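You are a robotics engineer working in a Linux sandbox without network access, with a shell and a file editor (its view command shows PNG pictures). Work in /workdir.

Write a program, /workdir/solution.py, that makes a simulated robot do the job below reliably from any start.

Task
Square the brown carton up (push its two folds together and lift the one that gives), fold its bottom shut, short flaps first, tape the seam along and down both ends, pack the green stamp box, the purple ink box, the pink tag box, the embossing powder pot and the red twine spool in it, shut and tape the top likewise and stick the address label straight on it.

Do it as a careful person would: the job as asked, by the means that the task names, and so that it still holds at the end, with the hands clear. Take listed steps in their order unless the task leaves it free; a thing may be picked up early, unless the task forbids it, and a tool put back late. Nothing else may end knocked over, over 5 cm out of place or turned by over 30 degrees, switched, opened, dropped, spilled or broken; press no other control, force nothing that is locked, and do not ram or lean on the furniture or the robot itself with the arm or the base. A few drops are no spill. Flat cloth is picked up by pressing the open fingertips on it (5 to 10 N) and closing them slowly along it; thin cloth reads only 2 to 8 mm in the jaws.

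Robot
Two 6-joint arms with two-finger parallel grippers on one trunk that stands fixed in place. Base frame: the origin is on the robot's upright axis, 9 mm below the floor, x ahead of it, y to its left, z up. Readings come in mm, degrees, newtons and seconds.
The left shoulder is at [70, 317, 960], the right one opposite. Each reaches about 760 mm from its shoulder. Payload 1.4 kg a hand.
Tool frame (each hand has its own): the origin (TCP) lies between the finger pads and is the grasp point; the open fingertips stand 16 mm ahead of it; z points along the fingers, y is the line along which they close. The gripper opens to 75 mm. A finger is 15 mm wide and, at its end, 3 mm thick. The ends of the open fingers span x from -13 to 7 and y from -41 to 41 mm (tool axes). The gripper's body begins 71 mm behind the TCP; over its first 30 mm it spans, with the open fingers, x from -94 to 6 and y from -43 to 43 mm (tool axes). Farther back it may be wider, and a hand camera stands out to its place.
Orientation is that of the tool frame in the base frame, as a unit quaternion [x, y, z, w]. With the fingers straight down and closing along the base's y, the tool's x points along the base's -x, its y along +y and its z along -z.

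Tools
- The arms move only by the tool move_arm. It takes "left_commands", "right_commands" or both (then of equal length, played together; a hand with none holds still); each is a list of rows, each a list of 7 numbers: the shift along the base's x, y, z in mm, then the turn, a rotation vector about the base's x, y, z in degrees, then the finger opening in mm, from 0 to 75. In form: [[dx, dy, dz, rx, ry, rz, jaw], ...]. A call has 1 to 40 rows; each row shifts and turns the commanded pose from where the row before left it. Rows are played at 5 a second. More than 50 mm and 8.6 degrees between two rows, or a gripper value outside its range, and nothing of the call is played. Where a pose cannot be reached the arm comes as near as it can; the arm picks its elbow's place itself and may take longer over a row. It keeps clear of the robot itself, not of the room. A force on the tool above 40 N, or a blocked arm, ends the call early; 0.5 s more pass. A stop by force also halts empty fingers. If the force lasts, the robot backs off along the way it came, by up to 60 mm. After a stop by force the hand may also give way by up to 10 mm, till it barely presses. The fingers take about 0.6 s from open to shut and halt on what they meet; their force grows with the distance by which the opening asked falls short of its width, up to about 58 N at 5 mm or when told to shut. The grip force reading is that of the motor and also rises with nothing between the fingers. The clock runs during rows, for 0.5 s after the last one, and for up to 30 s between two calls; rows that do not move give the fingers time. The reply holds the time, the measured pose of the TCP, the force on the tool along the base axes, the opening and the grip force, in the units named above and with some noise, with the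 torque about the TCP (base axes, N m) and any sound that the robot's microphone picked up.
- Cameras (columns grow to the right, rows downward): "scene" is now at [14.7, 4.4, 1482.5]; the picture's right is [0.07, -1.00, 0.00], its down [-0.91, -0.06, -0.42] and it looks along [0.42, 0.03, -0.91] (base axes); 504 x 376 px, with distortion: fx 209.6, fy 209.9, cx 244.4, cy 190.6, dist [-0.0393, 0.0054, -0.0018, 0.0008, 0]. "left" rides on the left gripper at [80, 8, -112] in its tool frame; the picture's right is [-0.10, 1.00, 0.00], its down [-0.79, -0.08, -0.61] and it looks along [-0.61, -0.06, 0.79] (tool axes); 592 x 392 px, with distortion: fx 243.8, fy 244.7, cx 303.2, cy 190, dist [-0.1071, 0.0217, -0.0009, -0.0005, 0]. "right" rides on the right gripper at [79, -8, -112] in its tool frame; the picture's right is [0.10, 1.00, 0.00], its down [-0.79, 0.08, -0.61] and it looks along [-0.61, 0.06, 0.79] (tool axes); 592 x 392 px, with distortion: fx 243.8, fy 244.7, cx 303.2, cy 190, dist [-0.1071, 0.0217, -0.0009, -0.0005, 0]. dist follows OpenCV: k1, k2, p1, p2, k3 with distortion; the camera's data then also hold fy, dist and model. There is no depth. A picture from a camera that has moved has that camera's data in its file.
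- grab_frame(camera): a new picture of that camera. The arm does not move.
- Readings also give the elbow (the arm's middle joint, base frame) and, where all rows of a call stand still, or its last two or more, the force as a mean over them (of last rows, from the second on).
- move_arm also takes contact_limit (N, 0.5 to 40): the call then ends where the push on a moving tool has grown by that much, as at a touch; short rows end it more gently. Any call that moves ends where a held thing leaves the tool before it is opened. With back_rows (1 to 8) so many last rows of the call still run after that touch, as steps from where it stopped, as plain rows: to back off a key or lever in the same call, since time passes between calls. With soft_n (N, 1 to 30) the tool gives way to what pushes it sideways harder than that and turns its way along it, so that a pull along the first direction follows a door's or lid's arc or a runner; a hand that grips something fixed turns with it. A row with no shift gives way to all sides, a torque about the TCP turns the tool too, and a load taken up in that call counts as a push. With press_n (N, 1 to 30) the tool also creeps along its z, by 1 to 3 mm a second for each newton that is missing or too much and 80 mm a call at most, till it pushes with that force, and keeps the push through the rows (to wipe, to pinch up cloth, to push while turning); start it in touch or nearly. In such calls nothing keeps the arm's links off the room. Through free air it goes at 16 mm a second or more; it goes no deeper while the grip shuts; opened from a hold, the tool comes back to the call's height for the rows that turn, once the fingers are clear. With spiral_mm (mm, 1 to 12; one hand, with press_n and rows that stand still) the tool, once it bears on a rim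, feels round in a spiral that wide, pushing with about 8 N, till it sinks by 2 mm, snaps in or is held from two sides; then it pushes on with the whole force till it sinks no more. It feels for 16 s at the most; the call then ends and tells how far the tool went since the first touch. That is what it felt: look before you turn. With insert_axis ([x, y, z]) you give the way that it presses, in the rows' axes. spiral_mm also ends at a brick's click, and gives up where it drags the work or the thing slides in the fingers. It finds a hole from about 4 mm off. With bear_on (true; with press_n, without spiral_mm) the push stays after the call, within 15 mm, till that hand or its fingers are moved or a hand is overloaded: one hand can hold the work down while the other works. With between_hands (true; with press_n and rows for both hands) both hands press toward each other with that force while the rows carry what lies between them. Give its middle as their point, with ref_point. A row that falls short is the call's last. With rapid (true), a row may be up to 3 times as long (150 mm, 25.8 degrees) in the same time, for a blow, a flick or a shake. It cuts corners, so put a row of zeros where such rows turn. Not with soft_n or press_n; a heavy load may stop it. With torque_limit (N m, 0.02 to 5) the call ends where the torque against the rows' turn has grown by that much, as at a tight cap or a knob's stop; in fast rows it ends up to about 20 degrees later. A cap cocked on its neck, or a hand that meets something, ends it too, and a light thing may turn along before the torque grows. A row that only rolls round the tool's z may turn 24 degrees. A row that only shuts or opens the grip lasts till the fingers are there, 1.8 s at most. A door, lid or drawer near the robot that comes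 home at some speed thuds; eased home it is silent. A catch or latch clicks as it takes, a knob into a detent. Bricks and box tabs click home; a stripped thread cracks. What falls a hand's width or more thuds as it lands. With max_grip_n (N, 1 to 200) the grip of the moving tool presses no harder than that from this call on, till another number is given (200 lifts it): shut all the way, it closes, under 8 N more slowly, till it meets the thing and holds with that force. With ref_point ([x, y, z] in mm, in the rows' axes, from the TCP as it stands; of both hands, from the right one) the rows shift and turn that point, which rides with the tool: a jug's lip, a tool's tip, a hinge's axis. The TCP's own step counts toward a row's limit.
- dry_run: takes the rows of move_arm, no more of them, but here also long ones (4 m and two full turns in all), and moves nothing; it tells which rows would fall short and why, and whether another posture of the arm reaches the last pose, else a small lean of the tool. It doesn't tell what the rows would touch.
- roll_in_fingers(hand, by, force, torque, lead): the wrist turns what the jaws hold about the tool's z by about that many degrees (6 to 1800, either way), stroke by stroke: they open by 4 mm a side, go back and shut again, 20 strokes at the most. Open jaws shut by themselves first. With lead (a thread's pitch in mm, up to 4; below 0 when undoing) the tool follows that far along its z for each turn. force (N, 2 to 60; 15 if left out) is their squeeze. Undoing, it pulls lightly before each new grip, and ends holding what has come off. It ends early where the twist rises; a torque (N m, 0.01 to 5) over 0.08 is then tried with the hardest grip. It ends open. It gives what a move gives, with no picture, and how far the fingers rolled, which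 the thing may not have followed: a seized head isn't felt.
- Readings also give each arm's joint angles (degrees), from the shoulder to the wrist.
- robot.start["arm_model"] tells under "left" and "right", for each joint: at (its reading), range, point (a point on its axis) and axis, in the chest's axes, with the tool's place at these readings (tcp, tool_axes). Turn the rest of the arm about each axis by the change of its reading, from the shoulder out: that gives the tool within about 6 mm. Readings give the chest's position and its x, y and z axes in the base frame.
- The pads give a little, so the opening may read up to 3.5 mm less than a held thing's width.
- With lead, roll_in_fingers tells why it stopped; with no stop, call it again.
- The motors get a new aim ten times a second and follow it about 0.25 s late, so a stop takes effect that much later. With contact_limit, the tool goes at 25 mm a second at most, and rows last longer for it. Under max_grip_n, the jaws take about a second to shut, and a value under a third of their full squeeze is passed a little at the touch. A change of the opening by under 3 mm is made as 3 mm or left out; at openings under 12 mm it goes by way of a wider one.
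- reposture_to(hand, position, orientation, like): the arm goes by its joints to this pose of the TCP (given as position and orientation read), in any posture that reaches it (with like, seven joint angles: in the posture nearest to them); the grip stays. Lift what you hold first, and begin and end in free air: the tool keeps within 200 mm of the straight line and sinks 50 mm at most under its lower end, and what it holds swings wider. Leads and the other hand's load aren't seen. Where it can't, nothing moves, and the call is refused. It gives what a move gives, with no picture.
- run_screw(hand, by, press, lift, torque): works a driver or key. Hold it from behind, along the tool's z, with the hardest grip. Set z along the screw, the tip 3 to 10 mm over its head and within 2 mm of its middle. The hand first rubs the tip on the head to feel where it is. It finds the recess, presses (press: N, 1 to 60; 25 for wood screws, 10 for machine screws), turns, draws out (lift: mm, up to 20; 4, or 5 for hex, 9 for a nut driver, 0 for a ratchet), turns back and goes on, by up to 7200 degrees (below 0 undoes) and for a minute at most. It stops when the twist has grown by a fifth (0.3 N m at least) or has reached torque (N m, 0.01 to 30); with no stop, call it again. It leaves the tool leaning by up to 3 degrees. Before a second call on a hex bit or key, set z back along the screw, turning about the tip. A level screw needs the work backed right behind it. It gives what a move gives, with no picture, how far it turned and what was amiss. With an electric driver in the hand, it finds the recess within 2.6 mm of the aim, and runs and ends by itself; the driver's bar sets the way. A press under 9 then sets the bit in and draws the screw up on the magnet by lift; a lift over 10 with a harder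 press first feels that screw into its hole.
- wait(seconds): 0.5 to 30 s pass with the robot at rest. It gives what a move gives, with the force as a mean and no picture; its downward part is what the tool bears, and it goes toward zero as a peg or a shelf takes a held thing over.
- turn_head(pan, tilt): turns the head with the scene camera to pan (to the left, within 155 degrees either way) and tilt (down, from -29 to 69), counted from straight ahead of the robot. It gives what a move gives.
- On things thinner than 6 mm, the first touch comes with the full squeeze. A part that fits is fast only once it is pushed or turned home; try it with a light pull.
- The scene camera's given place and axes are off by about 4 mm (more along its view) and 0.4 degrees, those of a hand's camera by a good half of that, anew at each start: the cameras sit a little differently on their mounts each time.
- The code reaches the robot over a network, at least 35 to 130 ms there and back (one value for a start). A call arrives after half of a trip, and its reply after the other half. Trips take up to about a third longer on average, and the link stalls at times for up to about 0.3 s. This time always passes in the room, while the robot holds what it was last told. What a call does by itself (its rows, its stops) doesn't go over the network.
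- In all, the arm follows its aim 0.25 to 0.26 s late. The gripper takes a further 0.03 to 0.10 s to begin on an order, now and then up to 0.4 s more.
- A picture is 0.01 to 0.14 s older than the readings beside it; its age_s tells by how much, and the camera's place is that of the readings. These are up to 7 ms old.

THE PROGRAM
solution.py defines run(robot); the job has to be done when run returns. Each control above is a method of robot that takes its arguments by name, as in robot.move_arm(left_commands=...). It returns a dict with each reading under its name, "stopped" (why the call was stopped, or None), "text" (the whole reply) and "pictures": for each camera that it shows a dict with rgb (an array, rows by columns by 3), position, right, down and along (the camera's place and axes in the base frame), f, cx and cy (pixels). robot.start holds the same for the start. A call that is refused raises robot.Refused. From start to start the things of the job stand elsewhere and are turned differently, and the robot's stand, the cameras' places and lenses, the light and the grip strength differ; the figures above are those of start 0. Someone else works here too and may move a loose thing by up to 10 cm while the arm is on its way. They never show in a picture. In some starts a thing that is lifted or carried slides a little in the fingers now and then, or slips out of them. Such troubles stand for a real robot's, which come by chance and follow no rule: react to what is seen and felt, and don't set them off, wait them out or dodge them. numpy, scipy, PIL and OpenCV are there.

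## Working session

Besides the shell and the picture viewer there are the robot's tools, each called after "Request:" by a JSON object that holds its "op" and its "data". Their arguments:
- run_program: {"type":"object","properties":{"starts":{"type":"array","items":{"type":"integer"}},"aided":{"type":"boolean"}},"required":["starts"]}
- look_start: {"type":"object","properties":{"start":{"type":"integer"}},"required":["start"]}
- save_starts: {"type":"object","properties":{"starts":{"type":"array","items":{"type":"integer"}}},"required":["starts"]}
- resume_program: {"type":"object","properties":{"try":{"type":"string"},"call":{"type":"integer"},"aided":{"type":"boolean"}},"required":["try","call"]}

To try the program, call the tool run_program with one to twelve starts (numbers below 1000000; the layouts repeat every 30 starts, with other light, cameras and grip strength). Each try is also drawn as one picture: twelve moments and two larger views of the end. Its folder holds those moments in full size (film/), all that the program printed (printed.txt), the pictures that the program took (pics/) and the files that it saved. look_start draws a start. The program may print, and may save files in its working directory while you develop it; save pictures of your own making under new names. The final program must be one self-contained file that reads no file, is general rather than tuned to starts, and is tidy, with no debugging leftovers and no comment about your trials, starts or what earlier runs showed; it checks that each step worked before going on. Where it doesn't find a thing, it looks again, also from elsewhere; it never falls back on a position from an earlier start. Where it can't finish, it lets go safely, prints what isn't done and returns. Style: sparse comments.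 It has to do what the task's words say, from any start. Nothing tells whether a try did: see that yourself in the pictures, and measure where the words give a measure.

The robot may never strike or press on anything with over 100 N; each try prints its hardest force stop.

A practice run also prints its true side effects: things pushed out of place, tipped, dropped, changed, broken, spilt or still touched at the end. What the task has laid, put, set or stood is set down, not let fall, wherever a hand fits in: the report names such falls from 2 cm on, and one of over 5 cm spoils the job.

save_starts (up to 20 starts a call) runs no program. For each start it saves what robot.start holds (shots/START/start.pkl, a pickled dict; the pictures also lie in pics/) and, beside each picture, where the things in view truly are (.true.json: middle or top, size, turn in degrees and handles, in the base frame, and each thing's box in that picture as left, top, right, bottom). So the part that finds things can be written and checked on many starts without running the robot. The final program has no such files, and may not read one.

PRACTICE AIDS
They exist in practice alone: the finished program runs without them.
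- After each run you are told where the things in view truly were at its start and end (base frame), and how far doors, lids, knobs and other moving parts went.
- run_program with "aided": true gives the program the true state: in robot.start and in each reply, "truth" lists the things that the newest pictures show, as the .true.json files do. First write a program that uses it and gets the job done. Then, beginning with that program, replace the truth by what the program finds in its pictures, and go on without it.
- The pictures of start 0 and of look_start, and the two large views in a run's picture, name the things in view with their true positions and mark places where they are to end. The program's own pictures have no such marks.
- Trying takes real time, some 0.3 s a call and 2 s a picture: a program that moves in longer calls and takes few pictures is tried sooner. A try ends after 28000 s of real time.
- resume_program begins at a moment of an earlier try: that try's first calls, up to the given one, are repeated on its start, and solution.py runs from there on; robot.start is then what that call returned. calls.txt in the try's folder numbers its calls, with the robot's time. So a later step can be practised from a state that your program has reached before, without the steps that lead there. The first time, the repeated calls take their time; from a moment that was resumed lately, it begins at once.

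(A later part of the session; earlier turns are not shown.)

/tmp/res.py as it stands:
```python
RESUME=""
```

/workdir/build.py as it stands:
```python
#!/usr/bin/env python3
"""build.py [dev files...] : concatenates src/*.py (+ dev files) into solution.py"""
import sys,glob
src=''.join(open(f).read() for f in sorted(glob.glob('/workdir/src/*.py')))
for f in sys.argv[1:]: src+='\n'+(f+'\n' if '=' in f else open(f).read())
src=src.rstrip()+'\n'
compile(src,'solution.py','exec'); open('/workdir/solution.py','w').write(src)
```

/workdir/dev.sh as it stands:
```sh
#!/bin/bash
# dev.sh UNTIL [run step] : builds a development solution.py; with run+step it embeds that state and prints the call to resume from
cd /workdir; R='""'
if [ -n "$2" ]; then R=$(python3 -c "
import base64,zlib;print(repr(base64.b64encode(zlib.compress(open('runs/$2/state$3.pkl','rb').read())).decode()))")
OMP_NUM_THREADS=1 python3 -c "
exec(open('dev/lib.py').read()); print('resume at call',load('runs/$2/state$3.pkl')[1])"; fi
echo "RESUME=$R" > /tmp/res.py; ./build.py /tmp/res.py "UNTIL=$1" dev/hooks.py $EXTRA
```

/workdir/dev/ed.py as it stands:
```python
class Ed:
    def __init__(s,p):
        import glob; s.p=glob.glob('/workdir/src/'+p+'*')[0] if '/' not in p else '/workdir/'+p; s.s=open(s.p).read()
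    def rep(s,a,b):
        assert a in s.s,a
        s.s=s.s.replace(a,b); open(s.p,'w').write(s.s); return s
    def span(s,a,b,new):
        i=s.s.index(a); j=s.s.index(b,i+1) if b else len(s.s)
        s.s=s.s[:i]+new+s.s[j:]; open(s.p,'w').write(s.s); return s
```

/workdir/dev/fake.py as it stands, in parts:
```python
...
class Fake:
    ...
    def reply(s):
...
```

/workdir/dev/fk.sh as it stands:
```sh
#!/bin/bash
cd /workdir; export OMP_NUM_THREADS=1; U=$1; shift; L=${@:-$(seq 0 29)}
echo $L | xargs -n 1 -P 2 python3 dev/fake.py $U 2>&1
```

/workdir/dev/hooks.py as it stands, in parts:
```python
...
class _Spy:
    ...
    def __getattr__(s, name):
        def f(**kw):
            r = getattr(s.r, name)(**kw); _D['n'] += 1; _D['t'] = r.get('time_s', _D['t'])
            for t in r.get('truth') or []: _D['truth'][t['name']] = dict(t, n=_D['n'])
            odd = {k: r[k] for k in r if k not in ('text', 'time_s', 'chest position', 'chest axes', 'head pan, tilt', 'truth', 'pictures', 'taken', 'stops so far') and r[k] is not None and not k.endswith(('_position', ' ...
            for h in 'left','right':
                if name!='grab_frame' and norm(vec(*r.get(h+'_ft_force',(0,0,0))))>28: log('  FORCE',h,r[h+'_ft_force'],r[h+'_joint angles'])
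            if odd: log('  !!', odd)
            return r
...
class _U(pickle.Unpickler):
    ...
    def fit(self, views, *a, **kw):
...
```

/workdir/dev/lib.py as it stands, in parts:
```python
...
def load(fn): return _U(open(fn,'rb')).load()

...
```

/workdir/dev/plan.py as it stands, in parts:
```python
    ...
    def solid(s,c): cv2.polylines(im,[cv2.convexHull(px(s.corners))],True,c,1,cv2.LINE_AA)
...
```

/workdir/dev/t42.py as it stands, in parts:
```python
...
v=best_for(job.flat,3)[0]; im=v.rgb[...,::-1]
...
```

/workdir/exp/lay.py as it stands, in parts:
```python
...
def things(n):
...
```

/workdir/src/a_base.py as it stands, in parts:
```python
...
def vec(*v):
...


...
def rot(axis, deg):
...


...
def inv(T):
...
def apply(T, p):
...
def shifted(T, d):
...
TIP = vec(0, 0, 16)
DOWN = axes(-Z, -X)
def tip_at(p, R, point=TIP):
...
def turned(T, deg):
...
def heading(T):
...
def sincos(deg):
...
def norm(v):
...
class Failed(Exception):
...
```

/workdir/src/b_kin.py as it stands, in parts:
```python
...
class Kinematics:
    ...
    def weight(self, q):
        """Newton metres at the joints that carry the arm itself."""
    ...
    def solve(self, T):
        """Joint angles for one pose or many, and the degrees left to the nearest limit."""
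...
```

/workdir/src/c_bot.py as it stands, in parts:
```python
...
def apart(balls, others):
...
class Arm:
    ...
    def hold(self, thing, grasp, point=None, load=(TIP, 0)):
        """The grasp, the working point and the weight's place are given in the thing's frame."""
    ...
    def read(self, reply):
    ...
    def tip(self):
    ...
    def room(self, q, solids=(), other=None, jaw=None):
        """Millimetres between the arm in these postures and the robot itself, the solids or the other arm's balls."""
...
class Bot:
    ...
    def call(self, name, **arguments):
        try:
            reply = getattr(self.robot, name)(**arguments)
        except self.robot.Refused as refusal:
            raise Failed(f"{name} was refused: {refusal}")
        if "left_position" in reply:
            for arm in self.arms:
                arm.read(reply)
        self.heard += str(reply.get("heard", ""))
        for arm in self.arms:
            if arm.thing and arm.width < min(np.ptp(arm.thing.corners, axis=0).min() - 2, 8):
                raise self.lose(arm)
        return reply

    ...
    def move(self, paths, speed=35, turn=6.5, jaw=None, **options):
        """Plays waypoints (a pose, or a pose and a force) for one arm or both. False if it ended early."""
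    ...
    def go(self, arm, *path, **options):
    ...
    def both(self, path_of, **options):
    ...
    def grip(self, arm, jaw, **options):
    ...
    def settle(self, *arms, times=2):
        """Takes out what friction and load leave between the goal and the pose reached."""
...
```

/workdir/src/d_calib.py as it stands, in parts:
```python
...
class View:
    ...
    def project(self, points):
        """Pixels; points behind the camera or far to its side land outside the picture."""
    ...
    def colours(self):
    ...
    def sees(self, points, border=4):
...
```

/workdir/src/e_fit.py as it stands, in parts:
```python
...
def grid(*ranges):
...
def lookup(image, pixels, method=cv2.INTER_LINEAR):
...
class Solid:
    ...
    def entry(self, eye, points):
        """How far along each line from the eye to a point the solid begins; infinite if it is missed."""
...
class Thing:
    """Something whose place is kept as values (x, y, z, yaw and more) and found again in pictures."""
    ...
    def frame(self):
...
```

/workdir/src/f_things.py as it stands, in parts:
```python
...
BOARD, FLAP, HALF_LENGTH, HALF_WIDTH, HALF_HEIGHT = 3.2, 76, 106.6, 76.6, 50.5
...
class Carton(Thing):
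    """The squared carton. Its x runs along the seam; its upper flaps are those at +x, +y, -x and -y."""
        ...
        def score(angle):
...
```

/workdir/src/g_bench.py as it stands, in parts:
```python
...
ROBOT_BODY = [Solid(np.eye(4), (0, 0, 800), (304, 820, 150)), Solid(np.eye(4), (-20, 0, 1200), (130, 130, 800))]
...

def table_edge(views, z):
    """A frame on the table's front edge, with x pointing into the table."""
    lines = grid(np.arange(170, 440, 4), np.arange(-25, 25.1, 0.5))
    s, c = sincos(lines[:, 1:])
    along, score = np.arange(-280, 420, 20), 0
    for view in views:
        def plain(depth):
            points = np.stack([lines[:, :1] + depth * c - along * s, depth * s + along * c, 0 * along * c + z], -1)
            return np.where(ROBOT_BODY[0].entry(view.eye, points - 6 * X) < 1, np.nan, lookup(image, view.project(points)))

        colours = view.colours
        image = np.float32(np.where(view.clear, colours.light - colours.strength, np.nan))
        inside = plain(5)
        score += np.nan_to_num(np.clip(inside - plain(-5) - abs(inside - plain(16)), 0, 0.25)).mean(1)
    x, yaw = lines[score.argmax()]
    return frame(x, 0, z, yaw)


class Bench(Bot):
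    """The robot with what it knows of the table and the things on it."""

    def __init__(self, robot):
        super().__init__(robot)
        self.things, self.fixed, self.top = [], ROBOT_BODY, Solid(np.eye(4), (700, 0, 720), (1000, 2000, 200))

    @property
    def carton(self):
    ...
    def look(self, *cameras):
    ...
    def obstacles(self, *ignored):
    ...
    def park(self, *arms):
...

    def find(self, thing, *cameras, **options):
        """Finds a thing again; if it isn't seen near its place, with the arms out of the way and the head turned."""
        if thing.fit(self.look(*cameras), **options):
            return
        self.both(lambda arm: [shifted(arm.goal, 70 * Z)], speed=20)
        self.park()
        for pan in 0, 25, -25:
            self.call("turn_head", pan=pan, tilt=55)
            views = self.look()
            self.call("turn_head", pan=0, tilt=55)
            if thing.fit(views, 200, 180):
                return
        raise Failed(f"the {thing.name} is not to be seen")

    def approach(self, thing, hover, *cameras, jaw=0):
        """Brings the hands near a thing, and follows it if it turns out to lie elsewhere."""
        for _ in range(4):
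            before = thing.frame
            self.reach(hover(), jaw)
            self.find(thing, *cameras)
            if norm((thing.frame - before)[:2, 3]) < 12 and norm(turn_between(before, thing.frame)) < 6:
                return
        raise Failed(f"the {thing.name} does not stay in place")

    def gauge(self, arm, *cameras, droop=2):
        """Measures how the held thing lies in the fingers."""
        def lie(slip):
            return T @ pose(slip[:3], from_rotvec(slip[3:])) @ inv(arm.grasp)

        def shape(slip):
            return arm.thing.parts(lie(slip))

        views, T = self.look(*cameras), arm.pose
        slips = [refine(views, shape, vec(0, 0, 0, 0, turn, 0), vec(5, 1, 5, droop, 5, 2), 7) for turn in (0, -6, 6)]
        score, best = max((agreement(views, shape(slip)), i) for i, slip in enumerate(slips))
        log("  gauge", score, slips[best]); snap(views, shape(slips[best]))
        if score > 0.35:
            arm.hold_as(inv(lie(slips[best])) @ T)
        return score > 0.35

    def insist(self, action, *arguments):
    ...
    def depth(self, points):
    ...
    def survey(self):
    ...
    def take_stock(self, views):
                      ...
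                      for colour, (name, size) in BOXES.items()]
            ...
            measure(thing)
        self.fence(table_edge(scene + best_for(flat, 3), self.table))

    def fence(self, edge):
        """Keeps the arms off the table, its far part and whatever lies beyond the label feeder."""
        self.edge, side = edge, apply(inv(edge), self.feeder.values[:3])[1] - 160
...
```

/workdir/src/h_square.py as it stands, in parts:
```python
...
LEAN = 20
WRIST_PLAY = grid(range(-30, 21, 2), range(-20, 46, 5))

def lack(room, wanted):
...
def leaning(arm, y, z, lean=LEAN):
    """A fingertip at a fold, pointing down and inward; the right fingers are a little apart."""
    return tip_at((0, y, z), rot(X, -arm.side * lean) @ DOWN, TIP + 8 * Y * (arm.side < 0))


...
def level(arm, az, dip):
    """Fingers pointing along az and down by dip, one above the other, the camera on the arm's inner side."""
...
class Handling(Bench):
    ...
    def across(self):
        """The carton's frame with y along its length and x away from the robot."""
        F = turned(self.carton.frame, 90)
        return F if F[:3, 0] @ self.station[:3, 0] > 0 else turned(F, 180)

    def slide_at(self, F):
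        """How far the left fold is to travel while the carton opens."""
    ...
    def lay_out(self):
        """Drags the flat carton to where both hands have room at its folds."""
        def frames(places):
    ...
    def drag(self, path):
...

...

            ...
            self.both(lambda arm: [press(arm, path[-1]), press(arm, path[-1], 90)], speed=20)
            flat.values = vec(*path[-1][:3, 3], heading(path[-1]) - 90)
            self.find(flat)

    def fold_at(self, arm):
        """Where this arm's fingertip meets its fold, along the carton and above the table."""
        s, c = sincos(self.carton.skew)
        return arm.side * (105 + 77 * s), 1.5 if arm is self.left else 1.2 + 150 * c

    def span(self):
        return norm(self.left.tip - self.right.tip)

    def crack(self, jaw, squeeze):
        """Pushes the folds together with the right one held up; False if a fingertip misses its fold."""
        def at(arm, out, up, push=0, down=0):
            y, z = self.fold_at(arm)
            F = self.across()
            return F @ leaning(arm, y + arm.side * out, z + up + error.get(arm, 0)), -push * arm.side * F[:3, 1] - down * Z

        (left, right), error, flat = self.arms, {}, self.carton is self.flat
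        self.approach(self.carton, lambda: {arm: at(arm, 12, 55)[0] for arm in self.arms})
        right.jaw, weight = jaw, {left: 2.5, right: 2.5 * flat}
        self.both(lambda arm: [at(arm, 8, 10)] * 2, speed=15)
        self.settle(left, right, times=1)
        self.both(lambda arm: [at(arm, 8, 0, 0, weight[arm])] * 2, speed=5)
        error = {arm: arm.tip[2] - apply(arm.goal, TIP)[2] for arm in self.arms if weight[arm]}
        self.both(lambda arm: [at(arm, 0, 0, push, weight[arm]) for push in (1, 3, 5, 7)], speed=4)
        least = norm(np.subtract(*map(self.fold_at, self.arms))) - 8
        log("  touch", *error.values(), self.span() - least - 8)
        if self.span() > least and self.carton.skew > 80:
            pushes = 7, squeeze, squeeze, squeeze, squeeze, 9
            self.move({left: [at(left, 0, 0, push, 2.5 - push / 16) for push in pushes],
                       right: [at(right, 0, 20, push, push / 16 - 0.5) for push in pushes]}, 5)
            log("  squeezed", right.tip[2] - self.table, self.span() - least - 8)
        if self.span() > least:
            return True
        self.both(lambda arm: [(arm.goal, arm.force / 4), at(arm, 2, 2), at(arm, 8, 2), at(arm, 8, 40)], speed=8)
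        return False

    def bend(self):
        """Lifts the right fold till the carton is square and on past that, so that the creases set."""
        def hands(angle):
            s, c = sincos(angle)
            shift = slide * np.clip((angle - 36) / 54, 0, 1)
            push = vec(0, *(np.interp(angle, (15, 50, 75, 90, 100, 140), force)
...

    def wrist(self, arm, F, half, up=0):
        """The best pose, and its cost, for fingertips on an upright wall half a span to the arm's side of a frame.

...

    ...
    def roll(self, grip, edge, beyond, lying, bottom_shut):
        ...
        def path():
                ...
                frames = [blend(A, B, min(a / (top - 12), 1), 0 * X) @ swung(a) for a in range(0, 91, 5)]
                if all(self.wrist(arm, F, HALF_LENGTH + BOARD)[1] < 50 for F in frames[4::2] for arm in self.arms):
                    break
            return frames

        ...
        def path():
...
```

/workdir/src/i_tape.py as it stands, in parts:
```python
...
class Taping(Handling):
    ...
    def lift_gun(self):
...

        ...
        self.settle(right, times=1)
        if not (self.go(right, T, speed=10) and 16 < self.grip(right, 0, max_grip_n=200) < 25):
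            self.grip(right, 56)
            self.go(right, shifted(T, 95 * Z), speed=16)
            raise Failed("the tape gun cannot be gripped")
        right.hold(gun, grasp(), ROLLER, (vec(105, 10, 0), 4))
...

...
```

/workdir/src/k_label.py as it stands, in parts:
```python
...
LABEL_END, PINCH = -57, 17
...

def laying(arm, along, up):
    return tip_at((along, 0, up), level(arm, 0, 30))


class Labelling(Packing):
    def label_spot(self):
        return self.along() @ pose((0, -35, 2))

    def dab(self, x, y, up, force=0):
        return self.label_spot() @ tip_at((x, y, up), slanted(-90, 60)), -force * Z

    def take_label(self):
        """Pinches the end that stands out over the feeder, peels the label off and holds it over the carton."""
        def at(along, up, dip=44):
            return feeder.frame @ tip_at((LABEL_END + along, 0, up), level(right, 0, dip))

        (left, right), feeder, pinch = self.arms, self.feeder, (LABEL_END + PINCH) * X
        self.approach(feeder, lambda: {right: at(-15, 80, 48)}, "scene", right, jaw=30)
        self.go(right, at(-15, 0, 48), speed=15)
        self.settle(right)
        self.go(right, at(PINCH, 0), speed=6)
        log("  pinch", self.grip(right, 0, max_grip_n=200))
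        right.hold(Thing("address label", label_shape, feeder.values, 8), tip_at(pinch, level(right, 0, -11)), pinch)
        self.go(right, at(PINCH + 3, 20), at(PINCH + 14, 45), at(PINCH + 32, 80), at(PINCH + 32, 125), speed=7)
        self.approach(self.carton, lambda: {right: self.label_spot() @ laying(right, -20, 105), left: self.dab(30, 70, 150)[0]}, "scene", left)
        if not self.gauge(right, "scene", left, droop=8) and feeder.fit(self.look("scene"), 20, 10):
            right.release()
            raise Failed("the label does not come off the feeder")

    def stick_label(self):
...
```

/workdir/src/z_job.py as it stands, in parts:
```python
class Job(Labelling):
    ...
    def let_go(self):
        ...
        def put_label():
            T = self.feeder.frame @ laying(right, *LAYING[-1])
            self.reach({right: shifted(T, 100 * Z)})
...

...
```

View /workdir/v/m.png

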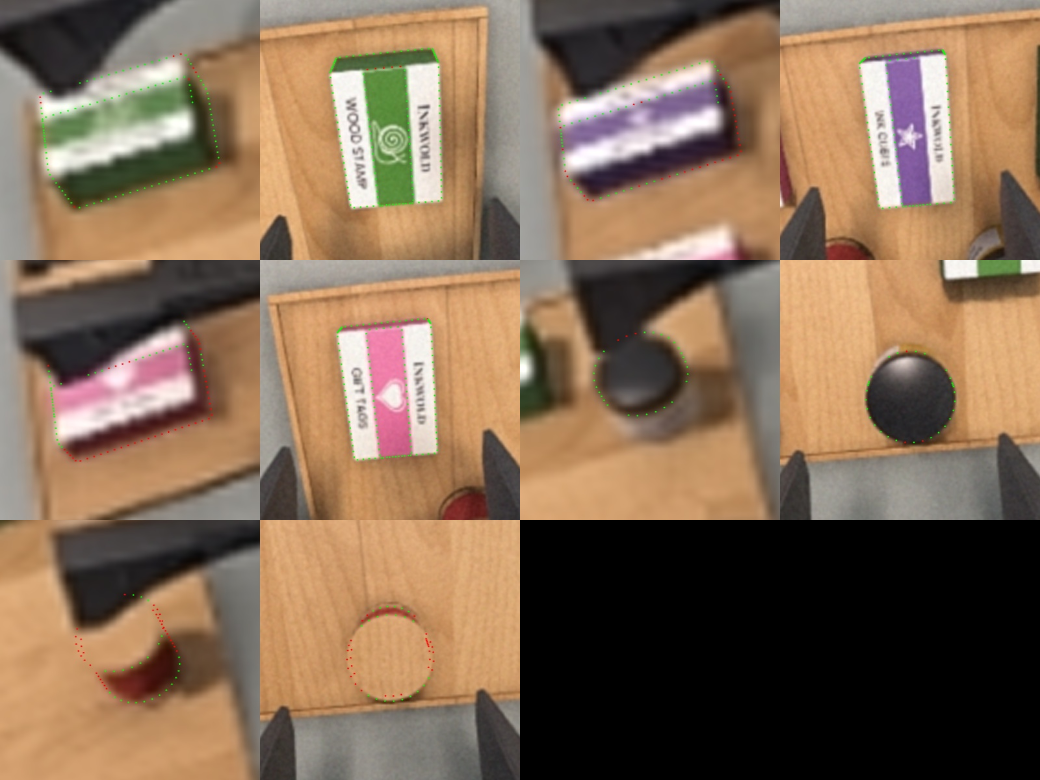

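```bash
cd /workdir
cat > /tmp/e.py <<'EOF'
exec(open('/workdir/dev/ed.py').read())
E=Ed('c_')
E.rep('''            if arm.thing and arm.width < min(np.ptp(arm.thing.corners, axis=0).min() - 2, 8):
''','''            gone = f"({arm.name} hand): the held thing left" in str(reply.get("stopped"))
            if arm.thing and (gone or arm.width < min(np.ptp(arm.thing.corners, axis=0).min() - 2, 8)):
''')
E=Ed('g_')
E.span('    def find(','    def approach(','''    def search(self, *guesses):
        """The guess that fits best when the arms are out of the way; the head turns if none does."""
        self.both(lambda arm: [shifted(arm.goal, 70 * Z)], speed=20)
        self.park()
        for pan in 0, 25, -25:
            self.call("turn_head", pan=pan, tilt=55)
            views = self.look()
            self.call("turn_head", pan=0, tilt=55)
            found = [guess for guess in guesses if guess.fit(views, 200, 180)]
            if found:
                return max(found, key=lambda guess: guess.score)
        raise Failed(f"the {guesses[0].name} is not to be seen")

    def find(self, thing, *cameras, **options):
        if not thing.fit(self.look(*cameras), **options):
            self.search(thing)

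''')
E.rep('''        """Measures how the held thing lies in the fingers."""''','''        """Measures how the held thing lies in the fingers; False if it isn't seen there."""''')
E.rep("        return score > 0.35\n","        return score > 0.2\n")
E.rep('''def table_edge(views, z):
    """A frame on the table's front edge, with x pointing into the table."""
    lines = grid(np.arange(170, 440, 4), np.arange(-25, 25.1, 0.5))
''','''def table_edge(views, z, corners):
    """A frame on the table's front edge, which runs in front of these corners, with x pointing into the table."""
    lines = grid(np.arange(170, 440, 4), np.arange(-25, 25.1, 0.5))
    lines = lines[(corners[:, 0] + np.tan(np.radians(lines[:, 1:])) * corners[:, 1]).min(1) > lines[:, 0] + 6]
''')
E.rep("        self.fence(table_edge(scene + best_for(flat, 3), self.table))","""        corners = np.vstack([apply(thing.frame, thing.corners) for thing in self.things])
        self.fence(table_edge(scene + best_for(flat, 3), self.table, corners))""")
E=Ed('h_')
E.rep('''the right fingers are a little apart."""
    return tip_at((0, y, z), rot(X, -arm.side * lean) @ DOWN, TIP + 8 * Y * (arm.side < 0))''','''the fingers are a little apart."""
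    return tip_at((0, y, z), rot(X, -arm.side * lean) @ DOWN, TIP + (3 - 5 * arm.side) * Y)''')
E.rep("flat.values = vec(*path[-1][:3, 3], heading(path[-1]) - 90)","flat.values[:4] = *path[-1][:3, 3], heading(path[-1]) - 90")
E.span('    def fold_at(','    def wrist(','''    def fold_at(self, arm):
        """Where this arm's fingertip meets its fold, along the carton and above the table."""
        s, c = sincos(self.carton.skew)
        return arm.side * (105 + 77 * s), 2.5 if arm is self.left else 1.2 + 150 * c

    def span(self):
        return norm(self.left.tip - self.right.tip)

    def crack(self, jaw, squeeze):
        """Pushes the folds together with the right one held up; False if a fingertip misses its fold."""
        def at(arm, out, up, push=0, down=0):
            y, z = self.fold_at(arm)
            F = self.across()
            return F @ leaning(arm, y + arm.side * out, z + up + error.get(arm, 0)), -push * arm.side * F[:3, 1] - down * Z

        (left, right), error, flat = self.arms, {}, self.carton is self.flat
        self.approach(self.carton, lambda: {arm: at(arm, 12, 55)[0] for arm in self.arms}, jaw=20)
        left.jaw, right.jaw, weight = 4, jaw, {left: 2.5, right: 2.5 * flat}
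        self.both(lambda arm: [at(arm, 8, 10)] * 2, speed=15)
        self.settle(left, right, times=1)
        self.both(lambda arm: [at(arm, 8, 0, 0, weight[arm])] * 2, speed=5)
        error = {arm: arm.tip[2] - apply(arm.goal, TIP)[2] for arm in self.arms if weight[arm]}
        if max(error.values()) > 3:
            return False
        self.both(lambda arm: [at(arm, 0, 0, push, weight[arm]) for push in (1, 3, 5, 7)], speed=4)
        least = norm(np.subtract(*map(self.fold_at, self.arms))) - 6
        log("  touch", *error.values(), self.span() - least - 6, left.width, right.width)
        if self.span() > least and self.carton.skew > 80:
            pushes, lift = (7, squeeze, squeeze, squeeze, squeeze, 11), max(23 - self.fold_at(right)[1], 4)
            self.move({left: [at(left, 0, 0, push, 2.5 - push / 16) for push in pushes],
                       right: [at(right, 0, lift, push, push / 13 - 0.6) for push in pushes]}, 5)
            log("  squeezed", right.tip[2] - self.table, self.span() - least - 6, left.width, right.width)
        return self.span() > least

    def bend(self):
        """Lifts the right fold till the carton is square, and on so that the creases set. Returns where the left fold ends."""
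        def hands(angle):
            s, c = sincos(angle)
            shift = slide * np.clip((angle - 36) / 54, 0, 1)
            push = vec(0, *(np.interp(angle, (2, 8, 20, 36, 50, 75, 90, 100, 140), force) for force in BENDING_FORCES))
            brace = vec(0, -push[1] - min(shift / 2, 2.5), -2.5)
            return {left: (F @ leaning(left, y - shift, 2, np.interp(angle, (25, 88), (LEAN, 33))), F[:3, :3] @ brace),
                    right: (F @ leaning(right, y - shift - 212 - 150 * c, 3 + 150 * s, np.interp(angle, (20, 50, 90, 140), (LEAN, 35, 35, 25))),
                            F[:3, :3] @ push)}

        def play(first, last, *arms):
            angles = np.linspace(first, last, 2 + round(abs(last - first) / 3))
            done = self.move({arm: [hands(angle)[arm] for angle in angles] for arm in arms})
            log("  bend", last, apply(inv(F), left.tip), apply(inv(F), right.tip), span - self.span())
            return done

        (left, right), F, span = self.arms, self.across(), self.span()
        start = math.degrees(math.asin(np.clip((right.tip[2] - self.table) / 150, 0.15, 0.98)))
        y, slide, gives = apply(inv(F), left.tip)[1] - 2, self.slide_at(F) * (start < 40), True
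        if start < 20:
            gives, start = play(start, 36, left, right) and 8 < span - self.span() < 50, 36
        risen = play(start, 90 if gives else 2, left, right) and right.tip[2] > self.table + 140
        y, slide = apply(inv(F), left.tip)[1] - 2, 0
        if risen:
            self.go(left, *[F @ leaning(left, y + out, up, 33) for out, up in ((6, 5), (15, 40), (85, 150), (130, 220))], speed=25)
            play(92, 149, right)
            self.go(right, right.pose, shifted(right.pose, 50 * Z), speed=4)
            self.go(right, shifted(right.goal, 70 * (Z - F[:3, 1])), speed=15)
        else:
            self.back_off(F)
        return y

    def back_off(self, F):
        self.both(lambda arm: [(arm.pose, arm.force / 2), arm.pose, shifted(arm.pose, 8 * arm.side * F[:3, 1] + 2 * Z)], speed=5)
        self.both(lambda arm: [shifted(arm.goal, 6 * arm.side * F[:3, 1] + 60 * Z), F @ leaning(arm, 260 * arm.side, 200)], speed=20)

    def recognise(self, *guesses):
        """Takes the carton to be as in the first guess that fits the pictures well, or else as in the best."""
        views = self.look()
        best = next((guess for guess in guesses if guess.fit(views, 60, 25) and guess.score > 0.6), None)
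        self.things[0] = best or self.search(*guesses)
        if self.carton.skew > 86:
            self.flat.values, self.things[0] = self.carton.values[:4], self.flat

    def square(self):
        for jaw, squeeze in (16, 19), (13, 20), (16, 22), (19, 22), (16, 25), (13, 25), (16, 28):
            if self.carton.skew > 68:
                self.lay_out()
            if self.crack(jaw, squeeze):
                y = self.bend()
            else:
                y = apply(inv(self.across()), self.left.tip)[1]
                self.back_off(self.across())
            F = self.across()
            guesses = [Carton((*apply(F, (y - 3 - HALF_LENGTH - HALF_WIDTH * sincos(skew)[0]) * Y), heading(F) - 90, skew))
                       for skew in (3, 25, 50, 68, 80)]
            self.things[0] = guesses[0]
            self.recognise(*guesses, self.flat)
            if self.carton.skew < 8:
                return
        raise Failed("the carton does not open")

''')
E.rep("WRIST_PLAY =","BENDING_FORCES = (6, 11.5, 11, 9, 7.3, 6, 4, 1.7, -0.8), (0, -0.5, -1.5, -2.3, -2.7, -4, -6, -10.5, -5.3)\nWRIST_PLAY =")
E.rep('''        F = turned(self.carton.frame, 90)
''','''        F = frame(*self.carton.values[:2], self.table, self.carton.values[3] + 90)
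''')
E.rep('''                if all(self.wrist(arm, F, HALF_LENGTH + BOARD)[1] < 50 for F in frames[4::2] for arm in self.arms):
''','''                on_table = self.depth(apply(B, grid([0], (-HALF_LENGTH, HALF_LENGTH), [0]))).min() > 22
                if on_table and all(self.wrist(arm, F, HALF_LENGTH + BOARD)[1] < 50 for F in frames[4::2] for arm in self.arms):
''')
E=Ed('k_')
E.span('def laying(','class Labelling','''def pincher(arm, along, up, dip, swing):
    """Fingers above and below the label's end, swung to the arm's inner side in the plane of their pads."""
    return tip_at((along, 0, up), level(arm, 0, dip) @ rot(Y, -swing))


''')
E.rep('''class Labelling(Packing):
''','''class Labelling(Packing):
    def laying(self, along, up):
        return pincher(self.right, along, up, 30, self.swing)

''')
E.rep("laying(right, ","self.laying(")
E.span('        def at(along, up, dip=44):','        self.go(right, at(-15, 0, 48)','''        def at(along, up, dip=44):
            return feeder.frame @ pincher(right, LABEL_END + along, up, dip, self.swing)

        def cost(swing):
            poses = [pincher(right, LABEL_END + along, up, dip, swing) for along, up, dip in ((-15, 80, 48), (-15, 0, 48), (PINCH, 0, 44))]
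            q, margin = right.kin.solve(feeder.frame @ poses)
            return lack(right.room(q, self.obstacles(feeder), jaw=30).min(), 22) + lack(margin.min(), 12) + (swing / 5) ** 2

        def hover():
            self.swing = min(range(-20, 31, 2), key=cost)
            log("  swing", self.swing, cost(self.swing))
            return {right: at(-15, 80, 48)}

        (left, right), feeder = self.arms, self.feeder
        self.approach(feeder, hover, "scene", right, jaw=30)
''')
E.rep('''        log("  pinch", self.grip(right, 0, max_grip_n=200))
        right.hold(Thing("address label", label_shape, feeder.values, 8), tip_at(pinch, level(right, 0, -11)), pinch)
''','''        self.grip(right, 0, max_grip_n=200)
        pinch = LABEL_END + PINCH
        right.hold(Thing("address label", label_shape, feeder.values, 8), pincher(right, pinch, 0, -11, self.swing), pinch * X)
''')
E.rep(''' and feeder.fit(self.look("scene"), 20, 10):''',':')
Ed('z_').rep("laying(right, ","self.laying(")
EOF
python3 /tmp/e.py; cat > dev/t43.py <<'EOF'
exec(open('/workdir/dev/lib.py').read())
log=snap=lambda *a:None
seen=set()
for d in sorted(glob.glob('/workdir/runs/0[56]*/survey.pkl'))[::-1]:
    d=os.path.dirname(d); n=int(d.split('start')[-1])
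    if n in seen: continue
    try: job=load(d+'/state1.pkl')[0]; things=job.things; e=job.edge
    except Exception as x: continue
    seen.add(n); views=load(d+'/survey.pkl')
    def best_for(thing, count):
        corners = np.vstack([solid.corners for solid in thing.solids])
        return sorted(views, key=lambda v: v.sees(corners) @ ((corners - v.eye)[:, 2] / norm(corners - v.eye) ** 2))[:count]
    corners = np.vstack([s.corners for t in things for s in t.solids])
    E=table_edge([v for v in views if v.rgb.shape[1]==504]+best_for(things[0],3),job.table,corners)
    print(n,int(e[0,3]),round(heading(e),1),'>',int(E[0,3]),round(heading(E),1),'min depth',int(apply(inv(E),corners)[:,0].min()),end=' | ')
EOF
OMP_NUM_THREADS=1 python3 dev/t43.py
```

```text
67 334 14.0 > 334 14.0 min depth 10 | 61 334 7.5 > 334 7.5 min depth 35 | 36 342 6.0 > 342 6.0 min depth 17 | 35 282 8.5 > 282 8.5 min depth 24 | 34 202 1.5 > 202 1.5 min depth 21 | 33 326 -8.5 > 326 -8.5 min depth 27 | 30 434 19.5 > 334 7.0 min depth 13 | 29 226 13.0 > 226 13.0 min depth 49 | 28 294 -2.5 > 294 -2.5 min depth 36 | 27 250 -12.5 > 250 -12.5 min depth 43 | 52 298 4.5 > 298 4.5 min depth 14 | 49 202 -0.5 > 178 -8.5 min depth 6 | 48 202 -10.5 > 202 -10.5 min depth 26 | 37 334 14.5 > 334 14.5 min depth 18 | 32 278 -11.0 > 274 -11.0 min depth 6 | 31 326 7.0 > 326 7.0 min depth 37 | 9 262 -11.5 > 262 -11.5 min depth 6 | 23 262 10.0 > 262 10.0 min depth 42 | 20 262 6.0 > 262 6.5 min depth 6 | 18 206 -11.0 > 206 -11.0 min depth 27 | 7 334 14.0 > 334 14.0 min depth 13 | 22 302 4.5 > 302 4.5 min depth 16 | 2 278 -10.5 > 278 -10.0 min depth 8 | 19 198 -0.5 > 170 -8.5 min depth 9 | 24 354 11.5 > 354 11.5 min depth 6 | 15 306 -5.0 > 306 -5.0 min depth 45 | 13 358 9.0 > 358 9.0 min depth 46 | 
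```

```bash
cd /workdir && cat > /tmp/e.py <<'EOF'
exec(open('/workdir/dev/ed.py').read())
E=Ed('g_')
E.span('def table_edge(','class Bench','''def table_edge(views, z, solids):
    """A frame on the table's front edge, with x pointing into the table; the edges of these solids don't count."""
    lines = grid(np.arange(170, 440, 4), np.arange(-25, 25.1, 0.5))
    (s, c), along, score = sincos(lines[:, 1:]), np.arange(-280, 420, 20), 0
    bands = [np.stack([lines[:, :1] + depth * c - along * s, depth * s + along * c, 0 * along * c + z], -1) for depth in (-5, 5, 16)]
    for view in views:
        image = np.float32(np.where(view.clear, view.colours.light - view.colours.strength, np.nan))
        outside, inside, farther = (lookup(image, view.project(band)) for band in bands)
        bare = np.min([solid.entry(view.eye, bands[1]) for solid in solids] + [ROBOT_BODY[0].entry(view.eye, bands[0] - 6 * X)], 0) > 1
        score += np.nan_to_num(bare * np.clip(inside - outside - abs(inside - farther), 0, 0.25)).mean(1)
    x, yaw = lines[score.argmax()]
    return frame(x, 0, z, yaw)


''')
E.span("        corners = np.vstack([apply(thing.frame","\n    def fence","        self.fence(table_edge(scene + best_for(flat, 3), self.table, flat.solids + self.tray.solids))\n")
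EOF
python3 /tmp/e.py; sed -i 's/job.table,corners)/job.table,things[0].solids+job.tray.solids)/' dev/t43.py; OMP_NUM_THREADS=1 python3 dev/t43.py
```

```text
67 334 14.0 > 334 14.0 min depth 10 | 61 334 7.5 > 334 7.5 min depth 35 | 36 342 6.0 > 342 6.0 min depth 17 | 35 282 8.5 > 282 8.5 min depth 24 | 34 202 1.5 > 202 1.5 min depth 21 | 33 326 -8.5 > 326 -8.5 min depth 27 | 30 434 19.5 > 334 7.0 min depth 13 | 29 226 13.0 > 226 13.0 min depth 49 | 28 294 -2.5 > 294 -2.5 min depth 36 | 27 250 -12.5 > 250 -12.5 min depth 43 | 52 298 4.5 > 298 4.5 min depth 14 | 49 202 -0.5 > 202 -0.5 min depth -22 | 48 202 -10.5 > 202 -10.5 min depth 26 | 37 334 14.5 > 334 14.5 min depth 18 | 32 278 -11.0 > 278 -11.0 min depth 2 | 31 326 7.0 > 326 7.0 min depth 37 | 9 262 -11.5 > 262 -11.5 min depth 6 | 23 262 10.0 > 262 10.0 min depth 42 | 20 262 6.0 > 262 6.0 min depth 4 | 18 206 -11.0 > 206 -11.0 min depth 27 | 7 334 14.0 > 334 14.0 min depth 13 | 22 302 4.5 > 302 4.5 min depth 16 | 2 278 -10.5 > 278 -10.5 min depth 5 | 19 198 -0.5 > 198 -0.5 min depth -23 | 24 354 11.5 > 354 11.5 min depth 6 | 15 306 -5.0 > 306 -5.0 min depth 45 | 13 358 9.0 > 358 9.0 min depth 46 | 
```

```bash
cd /workdir && cat > /tmp/e.py <<'EOF'
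exec(open('/workdir/dev/ed.py').read())
E=Ed('h_')
E.rep('''        if max(error.values()) > 3:
            return False
''','').rep("self.arms))) - 6","self.arms))) - 3").rep("least - 6","least - 3")
EOF
python3 /tmp/e.py; time dev/fk.sh 9 27 3 | cut -c1-900
```

```text
27 t982 c421 p258 [485. -80.  -7.] drag-24,41,-13 flat395,-108,-24 s12 ahead0 place186:-36,12,0 ahead0 ahead0 place1440:-60,12,-4 pur20:4,40 pin12:-20,231 pin0:4,-40 emb0:9,64 red0:9,-64 gre18:-24,231 gre1:0,0 place31:24,24,12 | 2 l turn -4 clamp241 | 6 l tray -10 set_down93 | 9 l turn -3 stick_label67
3 t1021 c444 p264 [455.  15.   1.] drag-49,65,13 flat425,36,4 s98 ahead0 place0:0,0,0 ahead44 ahead0 place13:-12,-24,4 pur17:-24,158 pur0:9,40 pin10:-14,158 pin0:4,-39 emb0:9,64 red0:9,-63 gre29:-35,158 gre1:0,0 place0:12,-12,0
real	2m2.723s
user	3m47.842s
sys	0m6.067s
```

```bash
cd /workdir && sed -i "s/'stops so far')/'stops so far', 'hardest press of base, trunk or arm so far')/" dev/hooks.py && ./dev.sh 9
```

```text
(no output)
```

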